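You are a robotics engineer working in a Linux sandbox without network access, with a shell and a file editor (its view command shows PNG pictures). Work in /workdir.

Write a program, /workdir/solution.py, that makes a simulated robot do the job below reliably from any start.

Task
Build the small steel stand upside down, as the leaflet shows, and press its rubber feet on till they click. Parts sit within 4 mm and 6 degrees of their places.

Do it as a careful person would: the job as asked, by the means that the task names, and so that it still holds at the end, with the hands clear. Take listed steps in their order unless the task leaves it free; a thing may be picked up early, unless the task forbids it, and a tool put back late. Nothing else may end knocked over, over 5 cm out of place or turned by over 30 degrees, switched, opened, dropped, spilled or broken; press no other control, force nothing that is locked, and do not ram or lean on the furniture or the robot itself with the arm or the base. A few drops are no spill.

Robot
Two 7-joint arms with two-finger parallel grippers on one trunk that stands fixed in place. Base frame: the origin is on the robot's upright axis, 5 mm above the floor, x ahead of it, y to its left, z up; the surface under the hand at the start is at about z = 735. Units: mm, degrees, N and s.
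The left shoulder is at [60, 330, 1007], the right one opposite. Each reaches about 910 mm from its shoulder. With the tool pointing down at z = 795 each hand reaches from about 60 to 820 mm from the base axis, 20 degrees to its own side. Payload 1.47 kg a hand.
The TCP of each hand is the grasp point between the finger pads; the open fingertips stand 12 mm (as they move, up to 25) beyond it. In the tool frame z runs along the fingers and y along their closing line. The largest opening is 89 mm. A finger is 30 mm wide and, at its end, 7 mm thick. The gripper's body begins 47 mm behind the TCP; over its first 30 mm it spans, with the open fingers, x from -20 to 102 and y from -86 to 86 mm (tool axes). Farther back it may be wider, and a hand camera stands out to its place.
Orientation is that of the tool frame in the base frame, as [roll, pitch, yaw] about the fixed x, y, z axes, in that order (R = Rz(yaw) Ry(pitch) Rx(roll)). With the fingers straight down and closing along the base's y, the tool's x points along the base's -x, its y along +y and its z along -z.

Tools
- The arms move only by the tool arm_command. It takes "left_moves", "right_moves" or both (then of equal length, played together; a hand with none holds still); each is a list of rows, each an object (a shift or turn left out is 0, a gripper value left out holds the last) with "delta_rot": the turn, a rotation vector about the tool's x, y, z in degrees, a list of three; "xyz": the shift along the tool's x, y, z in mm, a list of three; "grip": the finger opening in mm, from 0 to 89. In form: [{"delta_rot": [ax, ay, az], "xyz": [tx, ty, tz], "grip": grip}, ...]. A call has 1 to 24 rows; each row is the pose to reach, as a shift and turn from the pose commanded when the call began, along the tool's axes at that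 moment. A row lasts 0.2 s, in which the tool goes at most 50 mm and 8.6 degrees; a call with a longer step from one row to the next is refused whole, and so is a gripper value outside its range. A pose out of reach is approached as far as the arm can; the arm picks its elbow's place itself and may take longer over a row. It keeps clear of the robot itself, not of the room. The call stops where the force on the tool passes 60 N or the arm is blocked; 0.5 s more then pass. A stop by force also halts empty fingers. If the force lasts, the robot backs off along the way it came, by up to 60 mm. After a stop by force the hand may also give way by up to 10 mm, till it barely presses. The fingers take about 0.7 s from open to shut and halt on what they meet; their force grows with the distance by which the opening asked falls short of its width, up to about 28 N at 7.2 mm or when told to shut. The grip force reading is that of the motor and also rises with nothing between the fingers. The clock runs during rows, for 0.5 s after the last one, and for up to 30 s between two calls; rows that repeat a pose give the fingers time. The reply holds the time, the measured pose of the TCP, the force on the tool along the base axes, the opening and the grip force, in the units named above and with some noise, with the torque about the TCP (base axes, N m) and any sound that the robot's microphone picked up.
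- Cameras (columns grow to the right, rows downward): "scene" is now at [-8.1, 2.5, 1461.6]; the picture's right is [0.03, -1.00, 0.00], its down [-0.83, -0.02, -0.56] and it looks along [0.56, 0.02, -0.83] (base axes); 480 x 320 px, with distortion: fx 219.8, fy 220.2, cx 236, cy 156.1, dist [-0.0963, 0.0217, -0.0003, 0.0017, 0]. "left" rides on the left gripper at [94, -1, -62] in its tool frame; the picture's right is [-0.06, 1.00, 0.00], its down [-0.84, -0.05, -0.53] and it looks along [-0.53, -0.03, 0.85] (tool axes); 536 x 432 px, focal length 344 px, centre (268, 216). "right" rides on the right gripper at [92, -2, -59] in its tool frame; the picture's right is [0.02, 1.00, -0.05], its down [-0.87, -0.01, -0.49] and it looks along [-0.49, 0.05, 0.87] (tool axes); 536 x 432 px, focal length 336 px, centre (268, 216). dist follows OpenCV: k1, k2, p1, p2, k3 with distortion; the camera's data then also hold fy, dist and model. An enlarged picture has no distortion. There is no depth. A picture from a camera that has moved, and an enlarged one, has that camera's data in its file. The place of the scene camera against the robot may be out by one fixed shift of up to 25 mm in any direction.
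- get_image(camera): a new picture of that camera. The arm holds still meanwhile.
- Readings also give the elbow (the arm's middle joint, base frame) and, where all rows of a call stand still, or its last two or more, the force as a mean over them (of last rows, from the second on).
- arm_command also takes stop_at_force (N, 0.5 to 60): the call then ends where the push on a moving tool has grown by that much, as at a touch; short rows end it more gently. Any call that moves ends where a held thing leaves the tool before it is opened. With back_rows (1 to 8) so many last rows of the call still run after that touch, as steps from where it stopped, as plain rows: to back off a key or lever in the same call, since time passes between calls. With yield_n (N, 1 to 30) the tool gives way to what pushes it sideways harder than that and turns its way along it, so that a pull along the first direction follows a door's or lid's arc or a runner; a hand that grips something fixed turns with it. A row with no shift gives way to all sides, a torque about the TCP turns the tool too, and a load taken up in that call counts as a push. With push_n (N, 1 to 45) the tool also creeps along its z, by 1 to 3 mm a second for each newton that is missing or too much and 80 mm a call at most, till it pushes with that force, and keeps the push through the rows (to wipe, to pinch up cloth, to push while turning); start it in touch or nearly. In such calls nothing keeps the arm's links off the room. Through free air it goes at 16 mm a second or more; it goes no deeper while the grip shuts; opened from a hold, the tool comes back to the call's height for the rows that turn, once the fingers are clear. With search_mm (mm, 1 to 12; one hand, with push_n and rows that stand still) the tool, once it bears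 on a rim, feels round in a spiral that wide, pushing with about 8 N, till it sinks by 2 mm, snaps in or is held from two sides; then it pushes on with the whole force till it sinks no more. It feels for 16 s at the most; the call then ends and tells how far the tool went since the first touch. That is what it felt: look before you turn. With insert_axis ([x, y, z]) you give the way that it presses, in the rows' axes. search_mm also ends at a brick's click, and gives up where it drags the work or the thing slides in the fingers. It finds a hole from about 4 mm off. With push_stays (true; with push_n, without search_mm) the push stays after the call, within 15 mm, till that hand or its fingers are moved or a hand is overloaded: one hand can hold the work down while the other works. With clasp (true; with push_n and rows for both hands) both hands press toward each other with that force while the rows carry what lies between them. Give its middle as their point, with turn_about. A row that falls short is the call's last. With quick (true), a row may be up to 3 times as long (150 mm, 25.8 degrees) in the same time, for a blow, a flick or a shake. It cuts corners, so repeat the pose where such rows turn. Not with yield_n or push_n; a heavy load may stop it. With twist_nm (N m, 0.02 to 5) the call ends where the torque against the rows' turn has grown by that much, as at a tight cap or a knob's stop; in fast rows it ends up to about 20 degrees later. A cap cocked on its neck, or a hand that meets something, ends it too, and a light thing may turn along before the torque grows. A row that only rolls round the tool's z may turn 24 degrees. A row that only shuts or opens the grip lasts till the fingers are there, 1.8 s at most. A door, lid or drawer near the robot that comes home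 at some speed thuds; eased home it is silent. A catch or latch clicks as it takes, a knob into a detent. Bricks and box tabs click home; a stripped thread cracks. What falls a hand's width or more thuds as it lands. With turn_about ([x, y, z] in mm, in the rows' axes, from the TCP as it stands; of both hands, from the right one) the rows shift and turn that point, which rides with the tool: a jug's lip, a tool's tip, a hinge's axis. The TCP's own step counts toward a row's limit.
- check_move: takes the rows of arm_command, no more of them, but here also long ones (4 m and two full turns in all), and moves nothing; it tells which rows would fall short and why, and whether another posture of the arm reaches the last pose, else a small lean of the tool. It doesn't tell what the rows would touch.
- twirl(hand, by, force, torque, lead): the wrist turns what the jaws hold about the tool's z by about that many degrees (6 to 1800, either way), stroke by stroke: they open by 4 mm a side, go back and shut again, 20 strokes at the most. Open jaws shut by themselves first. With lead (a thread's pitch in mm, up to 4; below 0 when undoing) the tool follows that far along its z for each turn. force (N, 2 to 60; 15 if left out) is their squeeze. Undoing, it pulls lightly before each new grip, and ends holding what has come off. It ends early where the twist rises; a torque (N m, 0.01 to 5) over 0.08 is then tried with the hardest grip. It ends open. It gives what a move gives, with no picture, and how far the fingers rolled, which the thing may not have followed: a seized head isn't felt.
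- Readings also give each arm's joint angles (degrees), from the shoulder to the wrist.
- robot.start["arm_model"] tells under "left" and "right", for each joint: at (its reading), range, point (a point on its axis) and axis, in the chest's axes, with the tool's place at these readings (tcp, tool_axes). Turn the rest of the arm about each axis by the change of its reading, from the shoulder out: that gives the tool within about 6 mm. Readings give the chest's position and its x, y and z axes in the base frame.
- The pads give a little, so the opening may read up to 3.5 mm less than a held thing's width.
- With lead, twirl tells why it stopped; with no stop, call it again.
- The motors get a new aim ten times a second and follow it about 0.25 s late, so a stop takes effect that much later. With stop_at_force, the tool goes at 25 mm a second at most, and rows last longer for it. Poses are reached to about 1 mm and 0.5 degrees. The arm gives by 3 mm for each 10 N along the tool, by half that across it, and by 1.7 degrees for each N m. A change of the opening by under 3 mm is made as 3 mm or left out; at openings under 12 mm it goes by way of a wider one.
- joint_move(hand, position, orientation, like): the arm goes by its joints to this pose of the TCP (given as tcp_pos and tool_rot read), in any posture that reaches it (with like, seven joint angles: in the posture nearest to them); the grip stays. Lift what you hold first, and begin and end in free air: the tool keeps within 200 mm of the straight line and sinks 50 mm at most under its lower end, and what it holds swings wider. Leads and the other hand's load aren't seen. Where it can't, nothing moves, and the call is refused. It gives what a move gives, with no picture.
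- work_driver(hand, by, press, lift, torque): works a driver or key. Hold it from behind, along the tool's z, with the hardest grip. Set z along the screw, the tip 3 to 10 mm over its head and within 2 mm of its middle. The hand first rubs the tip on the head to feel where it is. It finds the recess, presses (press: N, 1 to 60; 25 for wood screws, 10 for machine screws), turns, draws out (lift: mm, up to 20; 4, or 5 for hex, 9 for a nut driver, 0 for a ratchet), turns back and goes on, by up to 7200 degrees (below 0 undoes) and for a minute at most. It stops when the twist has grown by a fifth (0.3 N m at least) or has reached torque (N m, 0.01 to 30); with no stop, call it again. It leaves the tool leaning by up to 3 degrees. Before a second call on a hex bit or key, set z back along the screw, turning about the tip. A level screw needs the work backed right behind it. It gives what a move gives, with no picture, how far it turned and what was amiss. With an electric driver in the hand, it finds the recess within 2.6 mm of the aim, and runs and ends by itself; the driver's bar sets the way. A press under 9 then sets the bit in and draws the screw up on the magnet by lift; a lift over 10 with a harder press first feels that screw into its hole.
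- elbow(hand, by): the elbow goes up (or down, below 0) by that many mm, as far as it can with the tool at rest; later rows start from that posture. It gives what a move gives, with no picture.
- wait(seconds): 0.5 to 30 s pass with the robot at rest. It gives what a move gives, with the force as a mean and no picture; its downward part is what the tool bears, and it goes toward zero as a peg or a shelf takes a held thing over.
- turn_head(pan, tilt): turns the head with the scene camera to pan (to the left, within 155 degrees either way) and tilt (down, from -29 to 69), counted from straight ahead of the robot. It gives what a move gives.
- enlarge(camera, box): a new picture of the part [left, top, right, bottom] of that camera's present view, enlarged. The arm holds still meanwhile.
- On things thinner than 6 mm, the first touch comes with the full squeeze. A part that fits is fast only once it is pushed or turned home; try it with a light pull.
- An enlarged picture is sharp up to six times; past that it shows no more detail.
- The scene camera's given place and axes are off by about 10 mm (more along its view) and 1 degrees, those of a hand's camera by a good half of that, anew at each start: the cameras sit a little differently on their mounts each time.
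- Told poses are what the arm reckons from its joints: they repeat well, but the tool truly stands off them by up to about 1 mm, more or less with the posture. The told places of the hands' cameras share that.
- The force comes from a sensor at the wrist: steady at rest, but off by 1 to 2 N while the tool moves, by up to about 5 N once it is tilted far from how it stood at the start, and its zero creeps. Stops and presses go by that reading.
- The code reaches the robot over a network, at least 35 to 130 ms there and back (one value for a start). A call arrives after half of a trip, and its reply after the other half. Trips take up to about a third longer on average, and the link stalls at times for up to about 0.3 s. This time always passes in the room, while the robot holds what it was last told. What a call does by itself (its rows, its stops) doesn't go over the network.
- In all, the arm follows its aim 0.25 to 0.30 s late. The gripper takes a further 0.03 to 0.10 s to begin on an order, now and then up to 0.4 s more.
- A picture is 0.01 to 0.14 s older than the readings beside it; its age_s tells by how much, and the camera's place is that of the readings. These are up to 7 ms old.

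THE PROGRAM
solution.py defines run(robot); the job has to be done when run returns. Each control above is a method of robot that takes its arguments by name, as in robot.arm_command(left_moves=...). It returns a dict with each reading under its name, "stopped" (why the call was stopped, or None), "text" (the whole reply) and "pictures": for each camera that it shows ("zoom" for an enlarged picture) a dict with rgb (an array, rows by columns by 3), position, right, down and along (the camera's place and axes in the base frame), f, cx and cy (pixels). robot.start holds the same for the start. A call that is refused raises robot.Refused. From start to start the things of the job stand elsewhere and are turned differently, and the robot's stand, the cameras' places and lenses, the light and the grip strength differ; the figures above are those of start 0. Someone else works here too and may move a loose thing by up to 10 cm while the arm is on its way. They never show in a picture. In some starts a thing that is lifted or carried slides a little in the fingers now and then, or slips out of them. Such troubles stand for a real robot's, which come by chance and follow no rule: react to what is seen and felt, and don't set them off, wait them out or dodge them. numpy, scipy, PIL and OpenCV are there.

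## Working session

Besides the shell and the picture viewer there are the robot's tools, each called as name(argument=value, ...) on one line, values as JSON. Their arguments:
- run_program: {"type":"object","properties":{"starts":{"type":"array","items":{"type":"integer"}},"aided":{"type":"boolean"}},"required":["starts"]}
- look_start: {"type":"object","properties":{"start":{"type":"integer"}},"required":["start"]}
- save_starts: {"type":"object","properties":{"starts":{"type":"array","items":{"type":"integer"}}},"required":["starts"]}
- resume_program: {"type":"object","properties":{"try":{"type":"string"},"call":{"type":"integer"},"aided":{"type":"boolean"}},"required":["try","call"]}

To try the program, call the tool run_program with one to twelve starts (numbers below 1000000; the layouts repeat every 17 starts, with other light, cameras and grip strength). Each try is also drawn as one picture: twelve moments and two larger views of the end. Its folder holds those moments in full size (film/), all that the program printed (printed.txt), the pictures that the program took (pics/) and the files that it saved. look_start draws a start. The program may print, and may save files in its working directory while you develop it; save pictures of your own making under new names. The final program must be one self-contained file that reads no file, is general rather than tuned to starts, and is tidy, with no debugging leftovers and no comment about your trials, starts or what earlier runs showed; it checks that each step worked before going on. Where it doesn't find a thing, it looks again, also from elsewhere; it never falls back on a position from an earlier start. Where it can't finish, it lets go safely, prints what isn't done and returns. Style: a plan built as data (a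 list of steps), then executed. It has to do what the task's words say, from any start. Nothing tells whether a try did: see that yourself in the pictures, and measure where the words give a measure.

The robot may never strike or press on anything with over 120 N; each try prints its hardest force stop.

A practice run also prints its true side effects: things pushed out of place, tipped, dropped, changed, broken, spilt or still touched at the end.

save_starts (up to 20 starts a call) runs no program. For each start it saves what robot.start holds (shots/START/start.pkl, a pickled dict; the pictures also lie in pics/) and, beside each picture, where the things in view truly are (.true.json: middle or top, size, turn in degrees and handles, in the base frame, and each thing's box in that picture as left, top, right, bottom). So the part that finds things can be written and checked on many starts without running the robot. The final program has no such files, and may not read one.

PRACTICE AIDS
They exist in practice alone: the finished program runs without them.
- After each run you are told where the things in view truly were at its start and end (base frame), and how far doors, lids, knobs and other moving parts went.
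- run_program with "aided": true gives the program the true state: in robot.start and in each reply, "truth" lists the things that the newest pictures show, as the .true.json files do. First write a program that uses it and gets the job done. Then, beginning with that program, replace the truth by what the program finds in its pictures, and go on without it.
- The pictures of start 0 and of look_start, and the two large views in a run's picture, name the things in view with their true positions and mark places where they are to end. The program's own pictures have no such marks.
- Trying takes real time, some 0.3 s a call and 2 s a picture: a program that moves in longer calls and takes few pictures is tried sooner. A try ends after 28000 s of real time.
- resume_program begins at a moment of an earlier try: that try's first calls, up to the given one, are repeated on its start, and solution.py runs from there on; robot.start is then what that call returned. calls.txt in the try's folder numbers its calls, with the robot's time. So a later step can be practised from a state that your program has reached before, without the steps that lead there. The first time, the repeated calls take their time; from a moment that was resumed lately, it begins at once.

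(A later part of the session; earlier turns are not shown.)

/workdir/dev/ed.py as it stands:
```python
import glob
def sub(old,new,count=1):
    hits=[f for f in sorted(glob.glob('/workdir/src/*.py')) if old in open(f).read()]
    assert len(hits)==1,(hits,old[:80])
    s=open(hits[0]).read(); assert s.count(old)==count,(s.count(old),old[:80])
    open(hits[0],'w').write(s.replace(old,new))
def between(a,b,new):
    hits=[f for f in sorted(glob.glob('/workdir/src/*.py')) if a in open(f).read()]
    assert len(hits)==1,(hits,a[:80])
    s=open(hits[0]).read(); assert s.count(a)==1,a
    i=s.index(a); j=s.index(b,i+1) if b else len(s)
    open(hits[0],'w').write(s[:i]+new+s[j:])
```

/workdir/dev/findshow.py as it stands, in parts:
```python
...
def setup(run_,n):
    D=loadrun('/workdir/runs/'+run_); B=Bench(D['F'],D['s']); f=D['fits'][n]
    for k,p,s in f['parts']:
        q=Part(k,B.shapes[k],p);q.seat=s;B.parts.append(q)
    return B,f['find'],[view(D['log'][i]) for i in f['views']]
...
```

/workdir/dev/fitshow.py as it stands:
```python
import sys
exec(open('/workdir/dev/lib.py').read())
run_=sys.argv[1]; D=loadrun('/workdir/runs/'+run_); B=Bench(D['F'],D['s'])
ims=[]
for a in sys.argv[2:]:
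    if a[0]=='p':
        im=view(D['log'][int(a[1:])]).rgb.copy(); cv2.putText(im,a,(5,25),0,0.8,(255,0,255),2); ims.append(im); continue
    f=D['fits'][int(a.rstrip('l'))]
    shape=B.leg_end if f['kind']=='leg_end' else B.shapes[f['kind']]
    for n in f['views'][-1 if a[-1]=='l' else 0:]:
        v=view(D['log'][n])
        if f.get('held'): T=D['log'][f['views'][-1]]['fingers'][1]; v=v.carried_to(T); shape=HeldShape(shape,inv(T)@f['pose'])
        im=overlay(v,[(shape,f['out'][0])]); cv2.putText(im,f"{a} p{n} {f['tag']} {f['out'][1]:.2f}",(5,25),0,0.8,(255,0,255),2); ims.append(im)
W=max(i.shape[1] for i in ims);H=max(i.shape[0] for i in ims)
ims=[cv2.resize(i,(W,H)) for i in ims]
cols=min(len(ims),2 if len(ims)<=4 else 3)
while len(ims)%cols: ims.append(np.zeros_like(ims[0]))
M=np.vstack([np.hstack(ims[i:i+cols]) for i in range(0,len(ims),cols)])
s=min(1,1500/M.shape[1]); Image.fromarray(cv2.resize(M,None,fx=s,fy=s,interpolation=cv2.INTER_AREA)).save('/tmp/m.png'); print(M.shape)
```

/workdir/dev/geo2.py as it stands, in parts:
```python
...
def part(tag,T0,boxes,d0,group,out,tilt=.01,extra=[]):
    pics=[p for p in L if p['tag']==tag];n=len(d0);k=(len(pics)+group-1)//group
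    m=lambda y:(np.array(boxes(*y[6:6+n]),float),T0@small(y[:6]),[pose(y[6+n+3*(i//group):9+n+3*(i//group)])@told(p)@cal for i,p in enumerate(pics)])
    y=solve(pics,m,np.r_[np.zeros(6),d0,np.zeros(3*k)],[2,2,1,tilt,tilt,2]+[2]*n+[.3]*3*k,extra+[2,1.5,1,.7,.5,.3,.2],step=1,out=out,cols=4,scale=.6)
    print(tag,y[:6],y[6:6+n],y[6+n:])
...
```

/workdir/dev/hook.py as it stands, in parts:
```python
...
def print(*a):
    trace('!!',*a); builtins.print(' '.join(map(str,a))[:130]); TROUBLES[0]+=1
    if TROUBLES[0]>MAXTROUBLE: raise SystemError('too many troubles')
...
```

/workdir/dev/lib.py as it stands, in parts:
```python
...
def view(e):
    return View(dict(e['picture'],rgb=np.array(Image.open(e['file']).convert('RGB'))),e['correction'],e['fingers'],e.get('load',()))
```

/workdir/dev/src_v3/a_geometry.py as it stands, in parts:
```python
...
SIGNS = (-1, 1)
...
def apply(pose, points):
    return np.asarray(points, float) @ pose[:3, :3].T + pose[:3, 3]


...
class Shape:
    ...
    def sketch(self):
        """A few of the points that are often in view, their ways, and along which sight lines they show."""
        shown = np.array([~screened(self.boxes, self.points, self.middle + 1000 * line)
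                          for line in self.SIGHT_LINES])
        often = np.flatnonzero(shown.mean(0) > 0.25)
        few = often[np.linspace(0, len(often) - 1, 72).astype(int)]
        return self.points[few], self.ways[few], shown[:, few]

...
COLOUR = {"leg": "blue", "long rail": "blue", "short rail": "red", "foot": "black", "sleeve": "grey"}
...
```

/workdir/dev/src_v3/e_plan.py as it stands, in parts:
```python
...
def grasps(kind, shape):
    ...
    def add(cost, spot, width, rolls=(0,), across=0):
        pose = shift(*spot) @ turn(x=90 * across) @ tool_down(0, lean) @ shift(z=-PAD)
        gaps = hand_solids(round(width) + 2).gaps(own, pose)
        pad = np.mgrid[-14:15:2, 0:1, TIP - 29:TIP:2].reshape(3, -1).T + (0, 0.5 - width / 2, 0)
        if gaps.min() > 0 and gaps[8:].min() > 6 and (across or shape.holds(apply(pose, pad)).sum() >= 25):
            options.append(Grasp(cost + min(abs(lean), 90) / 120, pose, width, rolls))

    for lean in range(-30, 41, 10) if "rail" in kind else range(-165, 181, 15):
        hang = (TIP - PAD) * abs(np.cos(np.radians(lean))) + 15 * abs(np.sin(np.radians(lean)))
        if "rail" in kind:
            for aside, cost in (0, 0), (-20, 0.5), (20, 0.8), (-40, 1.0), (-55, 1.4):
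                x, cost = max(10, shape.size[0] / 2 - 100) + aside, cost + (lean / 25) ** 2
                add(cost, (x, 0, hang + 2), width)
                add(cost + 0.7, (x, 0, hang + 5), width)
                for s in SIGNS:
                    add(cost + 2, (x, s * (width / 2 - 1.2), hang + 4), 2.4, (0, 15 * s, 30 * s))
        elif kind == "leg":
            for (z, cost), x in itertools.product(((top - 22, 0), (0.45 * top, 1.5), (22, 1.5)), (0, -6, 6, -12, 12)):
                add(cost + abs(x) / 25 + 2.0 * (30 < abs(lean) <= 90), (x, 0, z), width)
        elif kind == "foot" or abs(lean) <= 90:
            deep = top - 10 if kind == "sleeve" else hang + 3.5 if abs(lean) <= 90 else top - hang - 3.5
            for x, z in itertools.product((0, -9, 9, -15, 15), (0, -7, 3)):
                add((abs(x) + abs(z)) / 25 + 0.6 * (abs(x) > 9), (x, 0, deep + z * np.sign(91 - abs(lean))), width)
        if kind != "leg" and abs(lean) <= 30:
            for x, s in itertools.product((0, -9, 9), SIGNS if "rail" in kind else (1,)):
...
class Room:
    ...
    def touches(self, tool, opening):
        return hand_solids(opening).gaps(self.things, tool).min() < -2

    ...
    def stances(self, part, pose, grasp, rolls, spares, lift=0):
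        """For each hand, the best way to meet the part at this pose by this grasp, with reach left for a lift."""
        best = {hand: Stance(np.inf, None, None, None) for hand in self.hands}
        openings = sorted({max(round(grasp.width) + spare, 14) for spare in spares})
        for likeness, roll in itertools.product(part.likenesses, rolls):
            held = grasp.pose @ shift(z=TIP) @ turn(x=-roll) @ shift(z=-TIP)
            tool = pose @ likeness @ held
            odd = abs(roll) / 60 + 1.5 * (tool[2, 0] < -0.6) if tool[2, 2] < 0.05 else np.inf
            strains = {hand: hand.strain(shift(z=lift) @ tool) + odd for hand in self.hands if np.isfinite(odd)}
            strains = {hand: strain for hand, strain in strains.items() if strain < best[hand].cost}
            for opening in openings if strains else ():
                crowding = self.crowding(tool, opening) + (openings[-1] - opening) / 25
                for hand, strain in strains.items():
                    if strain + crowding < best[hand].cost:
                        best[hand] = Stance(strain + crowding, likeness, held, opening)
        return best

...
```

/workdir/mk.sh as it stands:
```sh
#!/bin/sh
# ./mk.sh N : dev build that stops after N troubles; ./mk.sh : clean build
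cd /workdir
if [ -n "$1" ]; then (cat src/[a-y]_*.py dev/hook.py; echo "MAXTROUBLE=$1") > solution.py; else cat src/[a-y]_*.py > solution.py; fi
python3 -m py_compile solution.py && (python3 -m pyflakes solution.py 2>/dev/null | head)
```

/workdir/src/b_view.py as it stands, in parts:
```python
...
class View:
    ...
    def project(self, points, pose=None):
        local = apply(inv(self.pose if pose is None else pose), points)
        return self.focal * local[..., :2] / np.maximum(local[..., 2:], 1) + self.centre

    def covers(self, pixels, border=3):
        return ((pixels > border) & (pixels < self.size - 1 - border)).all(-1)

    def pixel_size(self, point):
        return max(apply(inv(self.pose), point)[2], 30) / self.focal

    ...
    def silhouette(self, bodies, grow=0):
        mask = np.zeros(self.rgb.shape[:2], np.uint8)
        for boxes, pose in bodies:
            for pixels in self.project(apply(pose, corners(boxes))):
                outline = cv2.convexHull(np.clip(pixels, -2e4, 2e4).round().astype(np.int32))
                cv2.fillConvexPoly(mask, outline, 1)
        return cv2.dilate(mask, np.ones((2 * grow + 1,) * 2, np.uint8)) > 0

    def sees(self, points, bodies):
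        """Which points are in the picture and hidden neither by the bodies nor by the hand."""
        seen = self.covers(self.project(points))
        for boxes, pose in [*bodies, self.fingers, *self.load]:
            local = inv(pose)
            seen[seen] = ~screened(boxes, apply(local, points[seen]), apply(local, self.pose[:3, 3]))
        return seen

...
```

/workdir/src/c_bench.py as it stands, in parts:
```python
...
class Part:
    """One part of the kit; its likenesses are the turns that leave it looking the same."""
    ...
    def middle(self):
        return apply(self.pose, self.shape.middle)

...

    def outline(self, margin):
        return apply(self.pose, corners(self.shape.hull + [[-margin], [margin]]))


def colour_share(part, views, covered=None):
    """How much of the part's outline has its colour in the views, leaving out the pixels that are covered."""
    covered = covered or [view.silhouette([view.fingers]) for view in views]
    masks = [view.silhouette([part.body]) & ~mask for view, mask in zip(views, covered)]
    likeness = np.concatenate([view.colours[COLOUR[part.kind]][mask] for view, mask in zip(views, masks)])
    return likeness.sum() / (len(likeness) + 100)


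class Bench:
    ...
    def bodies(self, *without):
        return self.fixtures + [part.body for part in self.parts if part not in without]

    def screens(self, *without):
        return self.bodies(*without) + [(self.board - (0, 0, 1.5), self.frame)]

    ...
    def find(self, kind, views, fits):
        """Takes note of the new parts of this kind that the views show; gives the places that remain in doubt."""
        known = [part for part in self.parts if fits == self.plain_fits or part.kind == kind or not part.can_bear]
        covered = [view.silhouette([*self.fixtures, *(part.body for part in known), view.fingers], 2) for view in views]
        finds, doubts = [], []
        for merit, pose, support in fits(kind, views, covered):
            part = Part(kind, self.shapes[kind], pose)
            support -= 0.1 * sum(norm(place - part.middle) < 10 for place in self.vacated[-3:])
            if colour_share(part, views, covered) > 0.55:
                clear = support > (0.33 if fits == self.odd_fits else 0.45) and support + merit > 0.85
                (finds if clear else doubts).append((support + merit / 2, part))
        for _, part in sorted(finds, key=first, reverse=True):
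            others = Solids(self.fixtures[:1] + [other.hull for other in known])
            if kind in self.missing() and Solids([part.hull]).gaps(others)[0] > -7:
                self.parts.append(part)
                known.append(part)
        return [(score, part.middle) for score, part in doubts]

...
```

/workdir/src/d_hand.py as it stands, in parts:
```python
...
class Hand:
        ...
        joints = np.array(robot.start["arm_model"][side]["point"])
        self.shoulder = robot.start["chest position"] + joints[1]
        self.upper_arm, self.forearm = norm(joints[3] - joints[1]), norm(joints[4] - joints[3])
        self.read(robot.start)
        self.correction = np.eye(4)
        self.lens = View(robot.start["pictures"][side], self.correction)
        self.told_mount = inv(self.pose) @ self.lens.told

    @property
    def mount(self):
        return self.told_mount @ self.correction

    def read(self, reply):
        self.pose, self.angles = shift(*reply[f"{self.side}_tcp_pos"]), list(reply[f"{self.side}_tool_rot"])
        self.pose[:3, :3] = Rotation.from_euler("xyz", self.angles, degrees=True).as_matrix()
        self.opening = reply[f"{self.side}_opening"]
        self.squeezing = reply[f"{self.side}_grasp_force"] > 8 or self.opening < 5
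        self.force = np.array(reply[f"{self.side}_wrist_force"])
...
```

```bash
cd /workdir/dev && cat > t26.py <<'E'
from t18 import *
run_=sys.argv[1]
for n in map(int,sys.argv[2:]):
    B,kind,V=setup(run_,n);k=len(B.parts)
    fits=B.odd_fits
    known = [part for part in B.parts if part.kind == kind or not part.can_bear]
    covered = [view.silhouette([*B.fixtures, *(part.body for part in known), view.fingers], 2) for view in V]
    allc = [view.silhouette([*B.bodies(), view.fingers], 2) for view in V]
    out=[]
    for merit,pose,support in fits(kind,V,covered):
        p=Part(kind,B.shapes[kind],pose); cs=colour_share(p,V,covered)
        if cs>0.55 and support>0.3 and support+merit>0.8:
            nv=sum(bool(v.covers(v.project(p.middle), -p.shape.radius / v.pixel_size(p.middle))) for v in V)
            edge=apply(p.pose,p.shape.sketch[0]); ns=sum(v.sees(edge,B.screens()).mean()>0.7 for v in V)
            out.append(f"{p.middle.round()} m{merit:.2f} s{support:.2f} c{cs:.2f} c'{colour_share(p,V,allc):.2f} nv{nv} ns{ns}")
    print(run_,n,kind,len(V),' | '.join(out),flush=True)
E
(python3 t26.py 030_start103 35 61 64 88 93 95 100 112 114 116 136 141 > /tmp/a1.txt 2>&1 &
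python3 t26.py 030_start106 17 64 74 75 > /tmp/a2.txt 2>&1 &
python3 t26.py 030_start107 34 36 58 111 161 > /tmp/a3.txt 2>&1 &
(python3 t26.py 026_start68 65;python3 t26.py 026_start72 14 48) > /tmp/a4.txt 2>&1 & wait); cat /tmp/a[1-4].txt; nproc
```

```text
030_start103 35 leg 3 [382.  62. 773.] m0.71 s0.46 c0.83 c'0.00 nv3 ns0 | [360.  52. 827.] m0.53 s0.33 c0.80 c'0.00 nv3 ns1 | [389. 138. 773.] m0.45 s0.56 c0.78 c'0.00 nv3 ns0
030_start103 61 leg 3 [416. 137. 804.] m0.84 s0.39 c0.80 c'0.00 nv3 ns3 | [411.  73. 798.] m0.82 s0.34 c0.84 c'0.00 nv3 ns3
030_start103 64 leg 3 [403.  74. 796.] m0.83 s0.33 c0.81 c'0.00 nv3 ns3 | [401.  73. 794.] m0.82 s0.30 c0.80 c'0.00 nv3 ns3
030_start103 88 leg 3 [412. 144. 775.] m0.84 s0.42 c0.93 c'0.00 nv3 ns3
030_start103 93 leg 3 [421. 137. 806.] m0.84 s0.33 c0.80 c'0.00 nv3 ns3 | [416.  73. 799.] m0.80 s0.35 c0.82 c'0.00 nv3 ns3
030_start103 95 leg 3 [388.  71. 780.] m0.83 s0.34 c0.80 c'0.00 nv3 ns3
030_start103 100 leg 3 [424. 139. 796.] m0.84 s0.38 c0.93 c'0.00 nv3 ns3
030_start103 112 leg 3 [413. 129. 804.] m0.83 s0.38 c0.83 c'0.00 nv3 ns3
030_start103 114 leg 3 [401.  71. 794.] m0.83 s0.39 c0.81 c'0.00 nv3 ns3
030_start103 116 leg 3 [388.  71. 779.] m0.83 s0.36 c0.82 c'0.00 nv3 ns3
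030_start103 136 leg 3 [416. 137. 804.] m0.84 s0.36 c0.78 c'0.00 nv3 ns3 | [412.  74. 799.] m0.81 s0.38 c0.82 c'0.00 nv3 ns3
030_start103 141 leg 3 [408. 138. 805.] m0.84 s0.36 c0.76 c'0.00 nv3 ns3 | [397.  72. 789.] m0.83 s0.33 c0.84 c'0.00 nv3 ns3
030_start106 17 leg 3 [ 578. -139.  778.] m0.58 s0.67 c0.88 c'0.87 nv3 ns3
030_start106 64 long rail 3 [529.  33. 776.] m0.35 s0.63 c0.85 c'0.85 nv3 ns2 | [529.  33. 776.] m0.35 s0.63 c0.85 c'0.85 nv3 ns2
030_start106 74 long rail 3 [570.  89. 765.] m0.46 s0.44 c0.92 c'0.92 nv3 ns3 | [569.  85. 773.] m0.46 s0.65 c0.91 c'0.91 nv3 ns3
030_start106 75 short rail 3 [ 541. -192.  750.] m0.54 s0.53 c0.85 c'0.88 nv3 ns0
030_start107 34 leg 3 [581.  62. 765.] m0.79 s0.34 c0.99 c'0.00 nv3 ns3 | [602.  62. 775.] m0.78 s0.36 c0.89 c'0.00 nv3 ns3 | [586. 144. 776.] m0.72 s0.31 c0.94 c'0.17 nv3 ns3
030_start107 36 leg 3 [512. 139. 772.] m0.65 s0.70 c0.92 c'0.86 nv3 ns3
030_start107 58 long rail 3 [720. -51. 765.] m0.73 s0.66 c0.94 c'0.94 nv3 ns3
030_start107 111 long rail 3 [505. -17. 780.] m0.35 s0.74 c0.88 c'0.88 nv3 ns3 | [505. -17. 780.] m0.35 s0.73 c0.88 c'0.88 nv3 ns3
030_start107 161 long rail 3 [724. -51. 766.] m0.73 s0.62 c0.95 c'0.95 nv3 ns3
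026_start68 65 short rail 3 [ 480. -230.  760.] m0.46 s0.66 c0.88 c'0.88 nv3 ns3
026_start72 14 leg 3 [486. -71. 767.] m0.58 s0.74 c0.89 c'0.89 nv3 ns3 | [529. 131. 779.] m0.44 s0.38 c0.88 c'0.00 nv2 ns0 | [532. 148. 773.] m0.43 s0.39 c0.95 c'0.00 nv1 ns0
026_start72 48 long rail 3 [491. 143. 771.] m0.36 s0.66 c0.91 c'0.91 nv3 ns3
2
```

```bash
cd /workdir && cp -r src dev/src_v4 && cat > /tmp/e.py <<'E'
exec(open('/workdir/dev/ed.py').read())
between('''    @property
    def can_bear(self):''','''    def outline(self, margin)''','''    def may_bear(self, kind):
        """Whether a fallen part of that kind may come to lie on this one, and be told from it."""
        contrasting = self.shape.radius > 50 and COLOUR[kind] != COLOUR[self.kind]
        return kind != self.kind and (self.seat is not None or contrasting)

''')
sub('''if fits == self.plain_fits or part.kind == kind or not part.can_bear]''','''if fits == self.plain_fits or not part.may_bear(kind)]''')
E
python3 /tmp/e.py; grep -n "COLOUR =" -A2 src/*.py; sed -n 100,225p src/a_geometry.py; cat dev/t18.py dev/lib.py
```

```text
src/a_geometry.py:213:COLOUR = {"leg": "blue", "long rail": "blue", "short rail": "red", "foot": "black", "sleeve": "grey"}
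src/a_geometry.py-214-SEATS = {
src/a_geometry.py-215-    "leg": [(*corner, 2.9, 0) for corner in CORNERS],
    ends = np.array(list(itertools.product((0, 1), repeat=3)))
    return np.where(ends, boxes[:, None, 1], boxes[:, None, 0])


def screened(boxes, points, eye):
    """Which points the boxes hide from the eye."""
    ray = (eye - points + 1e-9)[:, None]
    a, b = ((boxes[:, end] - points[:, None]) / ray for end in (0, 1))
    enter = np.maximum(np.minimum(a, b).max(-1), 0)
    leave = np.minimum(np.maximum(a, b).min(-1), 1)
    return (leave > enter + 1e-4).any(1)


class Solids:
    """Boxes at their poses, for finding how much room there is between two such sets."""

    def __init__(self, bodies):
        self.middle = np.vstack([apply(pose, boxes.mean(1)) for boxes, pose in bodies])
        self.half = np.vstack([(boxes[:, 1] - boxes[:, 0]) / 2 for boxes, _ in bodies])
        self.axes = np.vstack([[pose[:3, :3].T] * len(boxes) for boxes, pose in bodies])

    def gaps(self, other, pose=np.eye(4), enough=25.0):
        """For each of these boxes, moved by pose: its least gap to the other set."""
        middle, axes = apply(pose, self.middle), self.axes @ pose[:3, :3].T
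        apart = other.middle - middle[:, None]
        span = (abs(axes) * self.half[..., None]).sum(1)[:, None]
        span = span + (abs(other.axes) * other.half[..., None]).sum(1)
        i, j = np.nonzero((abs(apart) - span).max(-1) < enough)
        a, b = axes[i], other.axes[j]
        across = np.cross(a[:, :, None], b[:, None]).reshape(-1, 9, 3)
        lines = np.concatenate([a, b, unit(across + 1e-6)], 1).transpose(0, 2, 1)
        gap = (abs(apart[i, j][:, None] @ lines) - self.half[i][:, None] @ abs(a @ lines)
               - other.half[j][:, None] @ abs(b @ lines))
        gaps = np.full(len(middle), enough)
        np.minimum.at(gaps, i, gap.max(-1)[:, 0])
        return gaps


class Shape:
    """A rigid body made of boxes, with points along its outer edges (those above a given height)."""

    SIGHT_LINES = unit(np.array([v for v in itertools.product((-3, -1.4, -0.4, 0.4, 1.4, 3), repeat=3)
                                 if max(map(abs, v)) == 3]))

    def __init__(self, boxes, spacing, above=-np.inf):
        self.boxes = np.array(boxes, float)
        self.hull = np.array([[self.boxes[:, 0].min(0), self.boxes[:, 1].max(0)]])
        self.middle = self.hull[0].mean(0)
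        self.size = self.hull[0, 1] - self.hull[0, 0]
        self.radius = norm(self.size) / 2
        self.flip = shift(*self.middle) @ turn(x=180) @ shift(*-self.middle)
        points, ways = [], []
        for (low, high), axis in itertools.product(self.boxes, range(3)):
            way, u, v = np.roll(np.eye(3), -axis, 0)
            count = max(1, round((high - low)[axis] / spacing))
            line = np.outer((np.arange(count) + 0.5) / count, way)
            for corner in (0, u, v, u + v):
                edge = low + (line + corner) * (high - low)
                filled = sum(self.holds(edge + 0.02 * (s * u + t * v)) for s in SIGNS for t in SIGNS)
                edge = edge[(filled == 1) & (edge[:, 2] > above)]
                points += list(edge)
                ways += [way] * len(edge)
        self.points, self.ways = np.array(points), np.array(ways)

    def sketch(self):
        """A few of the points that are often in view, their ways, and along which sight lines they show."""
        shown = np.array([~screened(self.boxes, self.points, self.middle + 1000 * line)
                          for line in self.SIGHT_LINES])
        often = np.flatnonzero(shown.mean(0) > 0.25)
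        few = often[np.linspace(0, len(often) - 1, 72).astype(int)]
        return self.points[few], self.ways[few], shown[:, few]

    @staticmethod
    def support(hits, tries):
        """The share of points that found an edge, less the best direction, which any straight line may fit."""
        weaker = np.argsort(hits / (tries + 5))[:2]
        return hits[weaker].sum() / (tries[weaker].sum() + 8)

    def holds(self, points):
        within = (points[:, None] > self.boxes[:, 0]) & (points[:, None] < self.boxes[:, 1])
        return within.all(-1).any(-1).astype(int)


# ---------------------------------------------------------------------------- the kit
# Sizes at scale 1; the kit's own scale is measured on the frame. A part's origin is the middle
# of its underside as it sits in the upside-down stand.

SPAN = np.array([112.0, 82.0])
CORNERS = [SPAN * (sx, sy) for sy in (1, -1) for sx in SIGNS]
SOCKET_TOP, RAIL_TOP, LEG_TOP = 39.8, 124.0, 173.0
BOARD = block(430, 190, -12, 0)
HOLDERS = [wall for s in SIGNS for y in (50, 130) for wall in ring(17, 12.5, 0, 25, s * 315, y)]
CHOCKS = [block(17.5, 17.5, 0, 8, *(corner + 11 * np.sign(corner))) for corner in CORNERS]


def rail_boxes(reach):
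    boxes = [block(reach - 16, 16, 0, 3)]
    for s in SIGNS:
        boxes += ring(16, 10.87, 0, 3, x=s * reach)
        boxes.append(box(30 - reach, reach - 30, s * 13.6, s * 16, 3, 13.8))
    return boxes


KIT = {
    "frame": (ring(SPAN + 15.55, SPAN + 13.0, 0, 24.8) + ring(SPAN + 13.0, SPAN - 13.5, 0, 2.9)
              + [wall for c in CORNERS for wall in ring(13.05, 11.75, 2.9, SOCKET_TOP, *c)]),
    "leg": ring(10, 8.6, 0, 170) + ring(14, 10, 105, 108),
    "long rail": rail_boxes(SPAN[0]),
    "short rail": rail_boxes(SPAN[1]),
    "sleeve": ring(13.1, 11.5, 0, 1.4) + ring(13.1, 10.5, 1.4, 39.9) + ring(13.1, 11.5, 39.9, 41.3),
    "foot": ring(14, 11.4, 0, 14.2) + [block(13.5, 13.5, 14.2, 14.7), block(13.95, 13.95, 14.7, 20.0)],
}
COLOUR = {"leg": "blue", "long rail": "blue", "short rail": "red", "foot": "black", "sleeve": "grey"}
SEATS = {
    "leg": [(*corner, 2.9, 0) for corner in CORNERS],
    "long rail": [(0, s * SPAN[1], 110.9, 0) for s in (1, -1)],
    "short rail": [(s * SPAN[0], 0, 113.9, 90) for s in SIGNS],
    "sleeve": [(*corner, 116.9, 0) for corner in CORNERS],
    "foot": [(*corner, 158.0, 0) for corner in CORNERS],
}


def stances_of(kind):
    """How a part can rest: as it sits in the stand or, unless it is flat, on its side."""
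    return [np.eye(4)] if "rail" in kind else [np.eye(4), turn(y=90)]
from findshow import *
class Rb: pass
r=Rb();r.start=pickle.load(open('../shots/17/start.pkl','rb'));H=[Hand(r,'left'),Hand(r,'right')]
def sc(c): return f"{c.cost:.1f} {c.hand.side[0]} w{c.grasp.width:.0f} l{heading([-c.grasp.pose[2,2],c.grasp.pose[0,2]]):.0f} {(c.grasp.pose@shift(z=PAD))[:3,3].round()}" if c and c.hand else 'NONE'
def case(run_,n):
    D=loadrun('../runs/'+run_);B=Bench(D['F'],D['s']);f=D['fits'][n]
    for h in H: h.ceiling,h.beyond_board=B.ceiling,B.beyond_board
    return B,Part(f['kind'],B.shapes[f['kind']],f['out'][0]),Room(B,f['bodies'][:-1],H)
if __name__=='__main__':
    B,p,R=case('024_start73',171);print({k:len(grasps(k,B.shapes[k])) for k in SEATS})
    t=time.time();S=B.seat('foot',1);d=R.detour(p,S,R);print(sc(R.carry(p,p.pose,S)),d[0],sc(d[1]),time.time()-t)
    for n in 82,85:
        B,p,R=case('024_start72',n);c=R.carry(p,p.pose,B.seat('long rail',0));print(sc(c))
        if c.hand: c.hand.pose=p.pose@c.pick.likeness@c.pick.tool;c.hand.opening=32;t=time.time();print(R.way_up(p,c.hand),time.time()-t)
    B,p,R=case('024_start72',93)
    for s in 90,-90:
        p.pose=B.frame@shift(-230,-60,16)@turn(z=70)@turn(x=s)@shift(*-p.shape.middle);t=time.time();d=R.way_out(p);print('side',d[0],sc(d[1]),R.detour(p,B.seat('long rail',0),R)[0],time.time()-t)
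    D=loadrun('../runs/023_start60')
    for n,f in enumerate(D['fits']):
        if f.get('tag')=='pick' and f['kind']!='leg':
            B,p,R=case('023_start60',n);print(p.kind,p.middle.round(),[sc(R.carry(p,p.pose,B.seat(p.kind,k))) for k in range(2)])
import sys,glob,json,pickle,time
sys.path.insert(0,'/workdir')
from mont import mont
from PIL import Image
for _f in sorted(glob.glob('/workdir/src/[a-y]_*.py')): exec(compile(open(_f).read(),_f,'exec'))
np.set_printoptions(precision=2,suppress=True,linewidth=170)
def loadpic(stem):
    p=json.load(open(stem+'.json'));p['rgb']=np.array(Image.open(stem+'.png').convert('RGB'));return p
def overlay(view,items,im=None):
    im=view.rgb.copy() if im is None else im
    for shape,pose in items:
        P=apply(pose,shape.points);P=P[view.sees(P,[(shape.boxes,pose)])]
        for u in view.project(P): cv2.circle(im,tuple((u*16).round().astype(int)),10,(255,255,0),-1,cv2.LINE_AA,4)
    return im
def loadrun(d):
    D=pickle.load(open(d+'/log.pkl','rb'));files=sorted(f for f in glob.glob(d+'/pics/*.png') if '/000_' not in f)
    files=sorted(files,key=lambda f:int(f.split('/')[-1].split('_')[0]))
    for e,f in zip(D['log'][2:],files): e['file']=f
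    return D
def view(e):
    return View(dict(e['picture'],rgb=np.array(Image.open(e['file']).convert('RGB'))),e['correction'],e['fingers'],e.get('load',()))
```

```bash
cd /workdir && cat runs/030_start109/printed.txt | cut -c1-160 | uniq -c | head -40; cat runs/030_start107/printed.txt | cut -c1-160 | uniq -c | head -40;  cat runs/030_start106/printed.txt | cut -c1-160 | uniq -c | head -40; cat dev/inject.py; cat mki.sh
```

```text
      2 fit long rail 1: test drop
      1 fit short rail 1: test drop
      1 fit short rail 1: there is no way to grasp the short rail
      1 fit short rail 1: test drop
      4 fit short rail 2: there is no way to grasp the short rail
      1 fit short rail 2: the long rail was no longer there
      7 fit short rail 2: there is no way to grasp the short rail
      1 Not done: fit short rail 2; fit sleeve 1; fit sleeve 2; fit sleeve 3; fit sleeve 4; fit foot 1; fit foot 2; fit foot 3; fit foot 4
      1 make room for the stand: test drop
      1 fit leg 1: test drop
      1 fit leg 3: test drop
      1 fit leg 3: a part was not where it had been
      1 fit long rail 1: test drop
      1 fit long rail 2: there is no way to grasp the long rail
      1 fit long rail 2: test drop
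      2 fit long rail 2: there is no way to grasp the long rail
      1 fit long rail 2: a part was not where it had been
      7 fit long rail 2: there is no way to grasp the long rail
      1 Not done: fit long rail 2; fit short rail 1; fit short rail 2; fit sleeve 1; fit sleeve 2; fit sleeve 3; fit sleeve 4; fit foot 1;
      1 make room for the stand: test drop
      2 fit leg 1: test drop
      1 fit long rail 2: test drop
      1 fit long rail 2: the end of a leg is not to be seen
      1 fit long rail 2: test drop
      1 fit short rail 2: test drop
      1 fit sleeve 1: test drop
      1 fit foot 3: test drop
      1 fit foot 3: the foot was no longer there
      1 fit foot 3: test drop
      1 fit foot 3: the fingers did not close on the foot
      2 fit foot 4: the fingers did not close on the foot
      1 The stand is built and its feet are pressed on.
# ---- dev only: lets go of parts in mid-carry, to exercise the recovery
RNG=[None]; DROP=[None]; DROPS={}
_pick=Job.pick
def _p(self,part,carry):
    _pick(self,part,carry)
    RNG[0]=RNG[0] or np.random.default_rng(int(abs(self.bench.frame[0,3])*100))
    DROP[0]=None
    if RNG[0].random()<PDROP[part.kind] and DROPS.get(part.kind,0)<2: DROP[0]=RNG[0].random()
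Job.pick=_p
_go=Hand.go
def _g(self,target,stride=40.0,high=False):
    if high and self.load and DROP[0] is not None:
        path=[self.lifted(p) for p in self.path(target,stride)][:23]; k=int(DROP[0]*len(path)); DROP[0]=None
        DROPS[self.load.kind]=DROPS.get(self.load.kind,0)+1
        steps=[inv(self.pose)@p for p in path[:k+2]]
        rows=[{"xyz":s[:3,3].tolist(),"delta_rot":turn_of(s).tolist()} for s in steps]; rows[k]['grip']=self.opening+12
        self.command(rows); self.grip(0); trace('INJECTED',self.load.kind,self.load.middle)
        raise Trouble('test drop')
    return _go(self,target,stride,high)
Hand.go=_g
PDROP={'leg':0.3,'long rail':0.6,'short rail':0.6,'sleeve':0.4,'foot':0.4}
#!/bin/sh
cd /workdir; ./mk.sh $1; cat dev/inject.py >> solution.py; [ -n "$2" ] && echo "PDROP=dict(zip(SEATS,$2))" >> solution.py; python3 -m py_compile solution.py
```

```bash
cd /workdir && cat dev/hook.py; cat dev/ctx.sh dev/brief.sh
```

```text
# ---- dev hooks
import pickle, time, traceback, builtins
np.set_printoptions(precision=2, suppress=True, linewidth=200)
LOG=[]; TAG=['']; TRACE=open('trace.txt','w'); FITS=[]; CALLS=[0]; JOB=[]; T0=time.time(); TROUBLES=[0]
def trace(*a): builtins.print(*a,file=TRACE,flush=True)
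def print(*a):
    trace('!!',*a); builtins.print(' '.join(map(str,a))[:130]); TROUBLES[0]+=1
    if TROUBLES[0]>MAXTROUBLE: raise SystemError('too many troubles')
def pp(T): return f"{T[:3,3].round(1)} z{T[:3,2].round(3)} yaw {heading(T[:,0]):.1f}"
_vinit=View.__init__
def _v(self,picture,correction,fingers=None,load=()):
    _vinit(self,picture,correction,fingers,load); self.n=len(LOG); CALLS[0]+=fingers is not None
    LOG.append(dict(picture=dict(picture,rgb=None),correction=correction,fingers=fingers,load=load,tag=TAG[-1])); trace('    pic',self.n,'f',picture['f'])
View.__init__=_v
_read=Hand.read
def _r(self,reply):
    _read(self,reply); w,tw,b,r=self.posture(self.pose); CALLS[0]+=reply['t']>0
    trace(f"    {self.side[0]} #{CALLS[0]} t={reply['t']}",self.pose[:3,3],'tilt',swing(self.pose)[0][:2].round(1),'yaw',round(swing(self.pose)[1],1),'q',np.round(reply[self.side+'_joint angles']).astype(int),f'd{norm(w-self.shoulder):.0f} ey{self.elbow[1]:.0f}','F',self.force,'o',self.opening,[l[:90] for l in reply['text'].splitlines() if not l.startswith(('left','right','chest','head','t:','stops so','hardest'))] or '')
Hand.read=_r
def wrap(cls,name,show=lambda *a:'',after=None):
    f=getattr(cls,name)
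    def g(self,*a,**k):
        TAG.append(name); trace('>',name,show(self,*a),f'(real {time.time()-T0:.0f})')
        try: out=f(self,*a,**k)
        except Trouble as e: trace('< trouble',name,e); raise
        finally: TAG.pop()
        if after: trace('<',name,after(self,out,*a))
        return out
    setattr(cls,name,g)
    for i,s in enumerate(PLAN):
        if s[1] is f: PLAN[i]=(s[0],g,*s[2:])
def sc(c): return f"cost {c.cost:.1f} {c.hand.side} w{c.grasp.width:.0f} lean {heading([-c.grasp.pose[2,2],c.grasp.pose[0,2]]):.0f} {c.grasp.pose[:3,3].round()} open {c.pick.opening}/{c.place.opening}"
wrap(Job,'__init__',after=lambda j,o,*a:JOB.append(j))
wrap(Job,'find_frame',after=lambda j,o:f"{pp(j.bench.frame)} s {j.bench.scale:.4f} "+' '.join(f"{h.correction[:3,3]}{turn_of(h.correction)}" for h in j.hands))
wrap(Job,'fit',lambda j,*a:a)
wrap(Job,'make_room');wrap(Job,'free');wrap(Job,'recover');wrap(Job,'press',lambda j,n:n);wrap(Job,'set_down',lambda j,s,*a:pp(s))
wrap(Job,'inspect',lambda j,p:f"{p.kind} {p.middle}",lambda j,o,p:f"{p.middle} {pp(p.pose)}")
wrap(Job,'pick',lambda j,p,c:f"{p.kind} {sc(c)}")
wrap(Job,'insert',lambda j,p,n,s,v:f"{p.kind} {n}",lambda j,o,p,n,s,v:f"{p.kind} {n} off {p.middle-apply(j.bench.seat(p.kind,n),p.shape.middle)} tilt {angle(p.pose[:3,2],UP):.1f}")
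wrap(Job,'thread',after=lambda j,o,*a:f"{j.hand.load.kind} {o}")
wrap(Job,'find_mouths',after=lambda j,o,seat,holes,v:' '.join(f"{m[:3,3]-h}" for m,h in zip(o,apply(seat,holes))))
wrap(Hand,'line_up',after=lambda h,o,t,p:(apply(h.pose,p)-apply(t,p)).round(2).tolist())
wrap(Hand,'feel',after=lambda h,o,t,*a:f"{o} {h.pose[:3,3]-t[:3,3]} {turn_of(h.pose@inv(t))}")
wrap(Bench,'find',lambda b,k,v,pr:(FITS.append(dict(find=k,views=[x.n for x in v],parts=[(p.kind,p.pose,p.seat) for p in b.parts])),k,len(FITS)-1)[1:],lambda b,o,k,v,pr:f'{k} {pr.__name__} '+' '.join(f"{p.middle.round()}t{angle(p.pose[:3,2],UP):.0f}" for p in b.loose(k)))
wrap(Room,'way_up',after=lambda r,o,*a:o)
wrap(Bench,'forget',lambda b,p:f"{p.kind} {p.middle}")
_bf=best_fit
def best_fit(shape,pose,views,leeway,reach,bodies=(),axes=None,**k):
    out=_bf(shape,pose,views,leeway,reach,bodies,axes,**k);A=shift(*apply(pose,shape.middle)) if axes is None else axes;d=inv(A)@out[0]@inv(pose)@A
    kind='tips' if JOB[0].bench is None else ([k for k,s in JOB[0].bench.shapes.items() if shape is not JOB[0].bench.leg_end and np.array_equal(s.boxes,shape.boxes)]+['leg_end'])[0]
    FITS.append(dict(kind=kind,pose=pose,views=[v.n for v in views],leeway=leeway,reach=reach,bodies=bodies,axes=axes,out=out,tag=TAG[-1],held=isinstance(shape,HeldShape)))
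    trace(f'  FIT {len(FITS)-1} {TAG[-1]} {kind} sup {out[1]:.2f} d',d[:3,3],turn_of(d),'pics',FITS[-1]['views']);return out
_run=run
def run(robot):
    try: _run(robot)
    except SystemError: pass
    except Exception: trace(traceback.format_exc()); builtins.print(traceback.format_exc()[-400:])
    finally:
        b=JOB[0].bench;pickle.dump(dict(log=LOG,fits=FITS,F=b and b.frame,s=b and b.scale),open('log.pkl','wb'))
#!/bin/sh
# ctx.sh run pattern before [nth] [after]
f=runs/$1/trace.txt; n=$(grep -n -E "$2" $f | sed -n "${4:-1}p" | cut -d: -f1)
sed -n "$((n-$3)),$((n+${5:-0}))p" $f | grep -v -E '^    pic|^> (feel|line_up|find_mouths|thread)|^< trouble' | sed -E 's/ t=[0-9.]+//; s/ q \[[^]]*\]//; s/ +/ /g; s/\(real [0-9]+\)//' | cut -c1-${W:-170}
#!/bin/sh
# brief.sh run pattern before after [nth] : trace without arm readings
f=/tmp/brief.txt; grep -v -E '^    (pic|[lr] )|^> (feel|line_up|find_mouths|thread|recover|inspect|find |fit|insert|way_up)|^< trouble|^< feel False' runs/$1/trace.txt | sed -E 's/ +/ /g; s/\(real [0-9]+\)//' > $f
n=$(grep -n -E "$2" $f | sed -n "${5:-1}p" | cut -d: -f1); a=$((n-$3)); [ $a -lt 1 ] && a=1
sed -n "$a,$((n+$4))p" $f | cut -c1-${W:-150}
```

```bash
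cd /workdir && for k in 1 2 3; do dev/ctx.sh 030_start106 '!! .*did not close' 22 $k 0 | tail -13; echo ------; done
```

```text
 r #1277 [ 693.2 -242.8 1011.4] tilt [52.3 5.6] yaw 66.8 d615 ey-369 F [-1.8 1.1 0.4] o 84.8 
 r #1278 [ 705.5 -221.7 1013. ] tilt [59.6 6.8] yaw 96.7 d624 ey-379 F [-2.1 1.3 0.3] o 84.8 
 r #1280 [ 558.6 -234.3 985.6] tilt [59.5 6.6] yaw 96.3 d490 ey-361 F [-1.6 1. 0.4] o 84.8 
> pick foot cost 2.0 right w28 lean 90 [-13. 0. 19.] open 48/42 
 r #1282 [ 615.1 -278.9 995.7] tilt [28.4 2.9] yaw 49.2 d542 ey-339 F [-1.6 1. 0.5] o 84.8 
 r #1283 [ 667.4 -317.4 984.6] tilt [-0.1 0.2] yaw 6.2 d578 ey-305 F [-1.6 1.4 0.8] o 84.8 
 r #1284 [ 667.3 -317.3 984.7] tilt [-0.1 0.2] yaw 6.3 d578 ey-305 F [-1.5 1.5 0.9] o 48.0 
 r #1285 [ 666.4 -318. 813.8] tilt [0.2 0.2] yaw 5.8 d534 ey-295 F [-1.5 1.1 0.8] o 48.0 
 FIT 181 pick foot sup 0.73 d [ 0.11 -0.35 0.12] [0. 0. 0.18] pics [331]
 r #1287 [ 667.6 -317.4 770.2] tilt [-0.2 -0. ] yaw 6.3 d532 ey-293 F [-1.5 1.6 0.8] o 48.0 
< feel False [0.48 0.68 0.39] [-0.2 -0.03 0.07]
 r #1288 [ 667.9 -322.1 771.2] tilt [-0.4 -0.5] yaw 6.0 d530 ey-293 F [-2.3 -3. 2.3] o 33.9 
!! fit foot 3: the fingers did not close on the foot
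------
 r #1361 [ 693. -243.9 1011.1] tilt [52.4 5.7] yaw 67.1 d615 ey-401 F [-2.1 1.6 0.2] o 84.8 
 r #1362 [ 706.2 -222.1 1013.5] tilt [59.2 6.6] yaw 96.2 d624 ey-408 F [-2. 1.4 0.4] o 84.8 
 r #1364 [ 558.2 -234.3 986. ] tilt [60. 6.7] yaw 96.6 d490 ey-400 F [-1.8 1.5 0.3] o 84.8 
> pick foot cost 2.4 right w28 lean 75 [-22. 0. 24.] open 48/42 
 r #1366 [ 624.8 -278.7 994.1] tilt [27.5 8.2] yaw 49.3 d572 ey-375 F [-1.9 1.3 0.6] o 84.8 
 r #1367 [ 685.3 -316.8 987.5] tilt [-1.5 8.8] yaw 6.3 d634 ey-328 F [-1.7 1.5 0.9] o 84.8 
 r #1368 [ 685.3 -316.9 987.9] tilt [-1.5 8.7] yaw 6.3 d634 ey-328 F [-1.8 1.9 0.7] o 47.7 
 r #1369 [ 684.8 -317.9 821.8] tilt [-1.7 15. ] yaw 6.4 d620 ey-329 F [-1.8 1.6 0.8] o 47.7 
 FIT 192 pick foot sup 0.64 d [ 0.05 -0.37 0.12] [-0.01 -0. 0.22] pics [349]
 r #1371 [ 673.5 -319.4 779.3] tilt [-1.8 14.9] yaw 6.8 d605 ey-331 F [-1.8 1.2 0.7] o 47.7 
< feel False [ 0.1 -0.11 0.8 ] [0.01 0. 0.11]
 r #1372 [ 673.5 -321.6 779.4] tilt [-1.9 14.8] yaw 6.5 d604 ey-331 F [-1.9 -1.3 2.6] o 33.9 
!! fit foot 4: the fingers did not close on the foot
------
 r #1388 [ 693.4 -243.6 1011.2] tilt [52.3 5.5] yaw 67.0 d615 ey-407 F [-2.1 1.4 0. ] o 84.8 
 r #1389 [ 705.5 -222.9 1012.2] tilt [59.6 6.6] yaw 96.3 d623 ey-415 F [-1.9 1.3 0.3] o 84.8 
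 r #1391 [ 558.4 -235. 986.5] tilt [59.7 6.7] yaw 96.4 d491 ey-413 F [-2. 1.5 0.3] o 84.8 
> pick foot cost 2.4 right w28 lean 90 [-13. 0. 19.] open 48/42 
 r #1393 [ 619.5 -280.7 995. ] tilt [26.7 3.2] yaw 47.2 d547 ey-379 F [-2.1 1.1 0.4] o 84.8 
 r #1394 [ 667. -319.7 985. ] tilt [ 0. -0.2] yaw 6.5 d576 ey-347 F [-1.8 1.6 0.5] o 84.8 
 r #1395 [ 667. -319.7 985. ] tilt [ 0. -0.2] yaw 6.5 d576 ey-347 F [-1.8 1.5 0.6] o 47.7 
 r #1396 [ 667. -318.4 813.9] tilt [0.1 0.1] yaw 6.6 d534 ey-352 F [-1.9 1.5 0.8] o 47.7 
 FIT 194 pick foot sup 0.70 d [-0.13 -0.59 0.01] [0. 0. 0.03] pics [356]
 r #1398 [ 667.3 -320.4 770.1] tilt [0.1 0.1] yaw 6.5 d532 ey-354 F [-1.8 1.4 0.7] o 47.7 
< feel False [ 0.02 -0.45 0.57] [ 0.09 0.11 -0.07]
 r #1399 [ 667.6 -322.3 770.5] tilt [-0.1 0.1] yaw 6.3 d532 ey-354 F [-1.6 -1.7 1.1] o 33.9 
!! fit foot 4: the fingers did not close on the foot
------
```

```bash
cd /workdir && python3 dev/fitshow.py 030_start106 181 192 p329 p330; grep -n -E "INJECTED foot|< find foot|forget foot" runs/030_start106/trace.txt | cut -c1-200 | tail -22
```

```text
(864, 1072, 3)
103:< find foot plain_fits [ 695. -378.  752.]t1 [529. 393. 751.]t2 [ 387. -127.  752.]t0 [330. 240. 751.]t0
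1913:INJECTED foot [428.46  87.06 970.15]
1919:> forget foot [428.46  87.06 970.15] (real 1838)
1934:< find foot plain_fits [ 695. -378.  752.]t1 [417. 125. 753.]t0
2020:> forget foot [ 695.51 -378.89  751.77] (real 1955)
2036:< find foot plain_fits [418. 228. 758.]t90 [ 646. -410.  753.]t0
2075:INJECTED foot [ 635.78 -302.02  970.25]
2081:> forget foot [ 635.78 -302.02  970.25] (real 1999)
2092:< find foot plain_fits [418. 228. 758.]t90 [ 659. -319.  756.]t90
```

View /tmp/m.png

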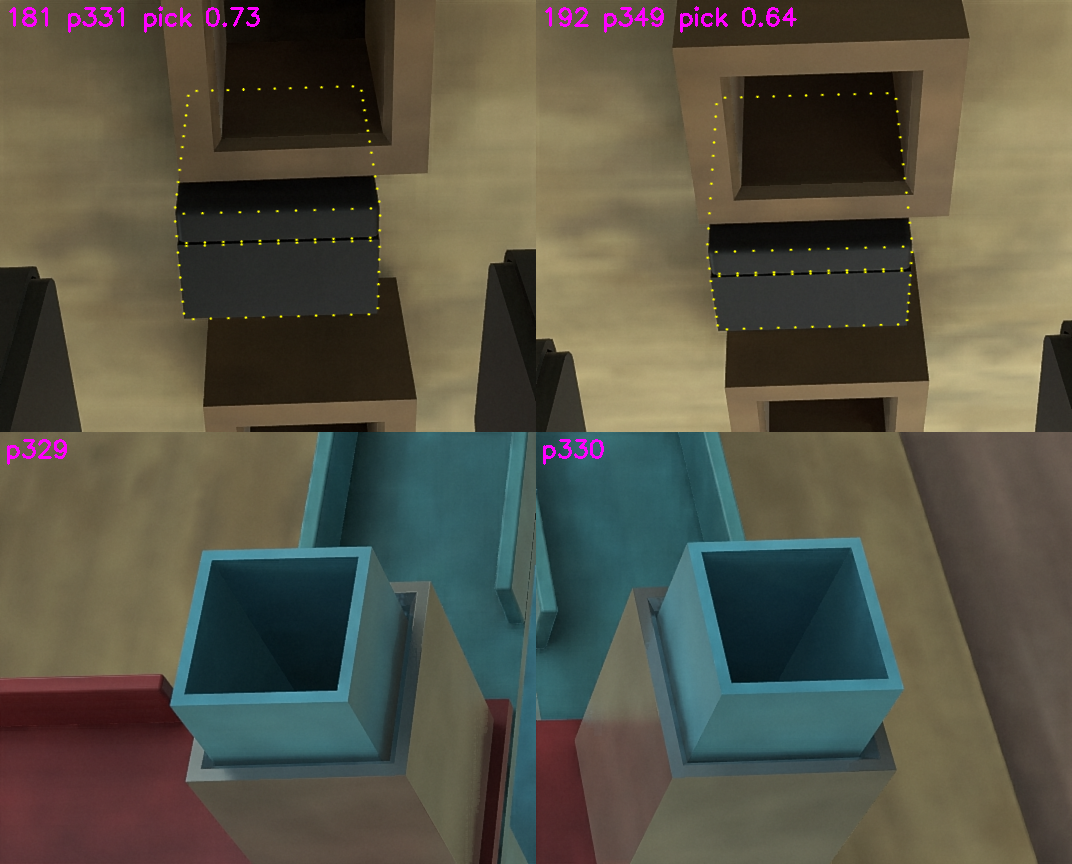

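```bash
cd /workdir/dev && python3 t18.py > /tmp/before.txt 2>&1; cd .. && cat > /tmp/e.py <<'E'
exec(open('/workdir/dev/ed.py').read())
sub('''            for opening in openings if strains else ():''','''            for opening in openings if strains and not self.touches(tool, round(grasp.width) + 2) else ():''')
sub('''                add(cost, (x, 0, hang + 2), width)
                add(cost + 0.7, (x, 0, hang + 5), width)
                for s in SIGNS:
                    add(cost + 2, (x, s * (width / 2 - 1.2), hang + 4), 2.4, (0, 15 * s, 30 * s))
''','''                for z, shallow in (2, 0), (5, 0.7), (8, 2.5):
                    add(cost + shallow, (x, 0, hang + z), width)
                for s, z in itertools.product(SIGNS, (4, 7.5)):
                    add(cost + z / 2, (x, s * (width / 2 - 1.2), hang + z), 2.4, (0, 15 * s, 30 * s))
''')
E
python3 /tmp/e.py; cd dev; python3 t18.py > /tmp/after.txt 2>&1; diff /tmp/before.txt /tmp/after.txt; grep -n -E "FIT.*inspect short|!!|> free|> set_down|INJ" ../runs/030_start109/trace.txt | cut -c1-150 | head -40
```

```text
1,2c1,2
< {'leg': 228, 'long rail': 173, 'short rail': 174, 'sleeve': 210, 'foot': 359}
< NONE 3.8728100337600657 2.1 r w20 l-90 [  0. -14.  10.] 6.752679109573364
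---
> {'leg': 228, 'long rail': 208, 'short rail': 205, 'sleeve': 210, 'foot': 359}
> NONE 3.8728100337600657 2.1 r w20 l-90 [  0. -14.  10.] 5.878505706787109
4c4
< [array([ 0.,  0., 35.]), array([-5.  ,  8.66,  0.  ])] 0.01144719123840332
---
> [array([ 0.,  0., 35.]), array([-5.  ,  8.66,  0.  ])] 0.011177301406860352
6,8c6,8
< [array([ 0.,  0., 35.]), array([20.,  0.,  0.])] 0.029138803482055664
< side 2.230498285161095 2.2 l w14 l-90 [ 0. 13.  7.] 5.253368884708586 6.2413647174835205
< side 2.096854461438338 2.1 l w14 l-90 [  0. -13.   7.] 5.017460578819893 6.1686484813690186
---
> [array([ 0.,  0., 35.]), array([20.,  0.,  0.])] 0.028005123138427734
> side 2.230498285161095 2.2 l w14 l-90 [ 0. 13.  7.] 5.253368884708586 5.661854982376099
> side 2.096854461438338 2.1 l w14 l-90 [  0. -13.   7.] 5.017460578819893 6.116334915161133
152:> set_down [ 368.4 -321.2  767.9] z[ 0.01 -1.    0.  ] yaw -89.7 (real 194)
494:INJECTED long rail [475.53  -9.22 967.85]
497:!! fit long rail 1: test drop
547:INJECTED long rail [459.07  14.52 970.21]
550:!! fit long rail 1: test drop
757:  FIT 63 inspect short rail sup 0.83 d [ 0.51 -0.21  0.01] [-0.79 -0.01  0.12] pics [125, 126, 127]
789:INJECTED short rail [ 408.73 -144.2   968.01]
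792:!! fit short rail 1: test drop
822:  FIT 66 inspect short rail sup 0.80 d [-0.14 -1.82  1.35] [14.77 -0.8  -0.11] pics [137, 138, 139]
824:> free  (real 749)
842:> set_down [345.7 239.5 755.7] z[0. 0. 1.] yaw -44.7 (real 775)
858:!! fit short rail 1: there is no way to grasp the short rail
970:  FIT 78 inspect short rail sup 0.82 d [ 0.85  0.15 -0.31] [ 0.06 -0.13  0.  ] pics [157, 158, 159]
988:> set_down [ 468.1 -260.   755.7] z[0. 0. 1.] yaw 0.3 (real 899)
992:INJECTED short rail [ 495.88 -257.93 1015.67]
995:!! fit short rail 1: test drop
1025:  FIT 81 inspect short rail sup 0.81 d [-0.19  0.14  0.63] [-0.63  0.07 -0.01] pics [165, 166, 167]
1119:  FIT 90 inspect short rail sup 0.83 d [ 0.05 -0.02 -0.05] [-0.09  0.03 -0.02] pics [178, 179, 180]
1121:> free  (real 1002)
1137:> set_down [ 448.1 -260.1  755.7] z[0. 0. 1.] yaw 0.3 (real 1028)
1167:> set_down [345.7 239.5 755.7] z[0. 0. 1.] yaw -44.7 (real 1073)
1183:!! fit short rail 2: there is no way to grasp the short rail
1294:  FIT 104 inspect short rail sup 0.80 d [0.2  0.09 0.49] [ 0.13 -0.    0.12] pics [201, 202, 203]
1384:  FIT 113 inspect short rail sup 0.83 d [0.02 0.16 0.09] [-0.   -0.02  0.01] pics [214, 215, 216]
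1386:> free  (real 1248)
1402:> set_down [ 448.1 -260.1  755.7] z[0. 0. 1.] yaw 0.3 (real 1273)
1432:> set_down [345.7 239.5 755.7] z[0. 0. 1.] yaw -44.7 (real 1312)
1448:!! fit short rail 2: there is no way to grasp the short rail
1557:  FIT 127 inspect short rail sup 0.82 d [0.05 0.16 0.3 ] [ 0.11 -0.05  0.04] pics [237, 238, 239]
1652:  FIT 136 inspect short rail sup 0.82 d [ 0.   -0.08 -0.05] [ 0.03  0.03 -0.03] pics [250, 251, 252]
1654:> free  (real 1494)
1670:> set_down [ 448.1 -260.1  755.7] z[0. 0. 1.] yaw 0.3 (real 1516)
1700:> set_down [345.7 239.5 755.7] z[0. 0. 1.] yaw -44.7 (real 1554)
1716:!! fit short rail 2: there is no way to grasp the short rail
1833:  FIT 150 inspect short rail sup 0.82 d [-0.02  0.13  0.31] [ 0.11  0.03 -0.13] pics [273, 274, 275]
1927:  FIT 159 inspect short rail sup 0.83 d [-0.    0.02 -0.01] [-0.08 -0.01 -0.01] pics [286, 287, 288]
1929:> free  (real 1733)
1945:> set_down [ 448.1 -260.1  755.7] z[0. 0. 1.] yaw 0.3 (real 1756)
1975:> set_down [345.7 239.5 755.7] z[0. 0. 1.] yaw -44.7 (real 1794)
1991:!! fit short rail 2: there is no way to grasp the short rail
```

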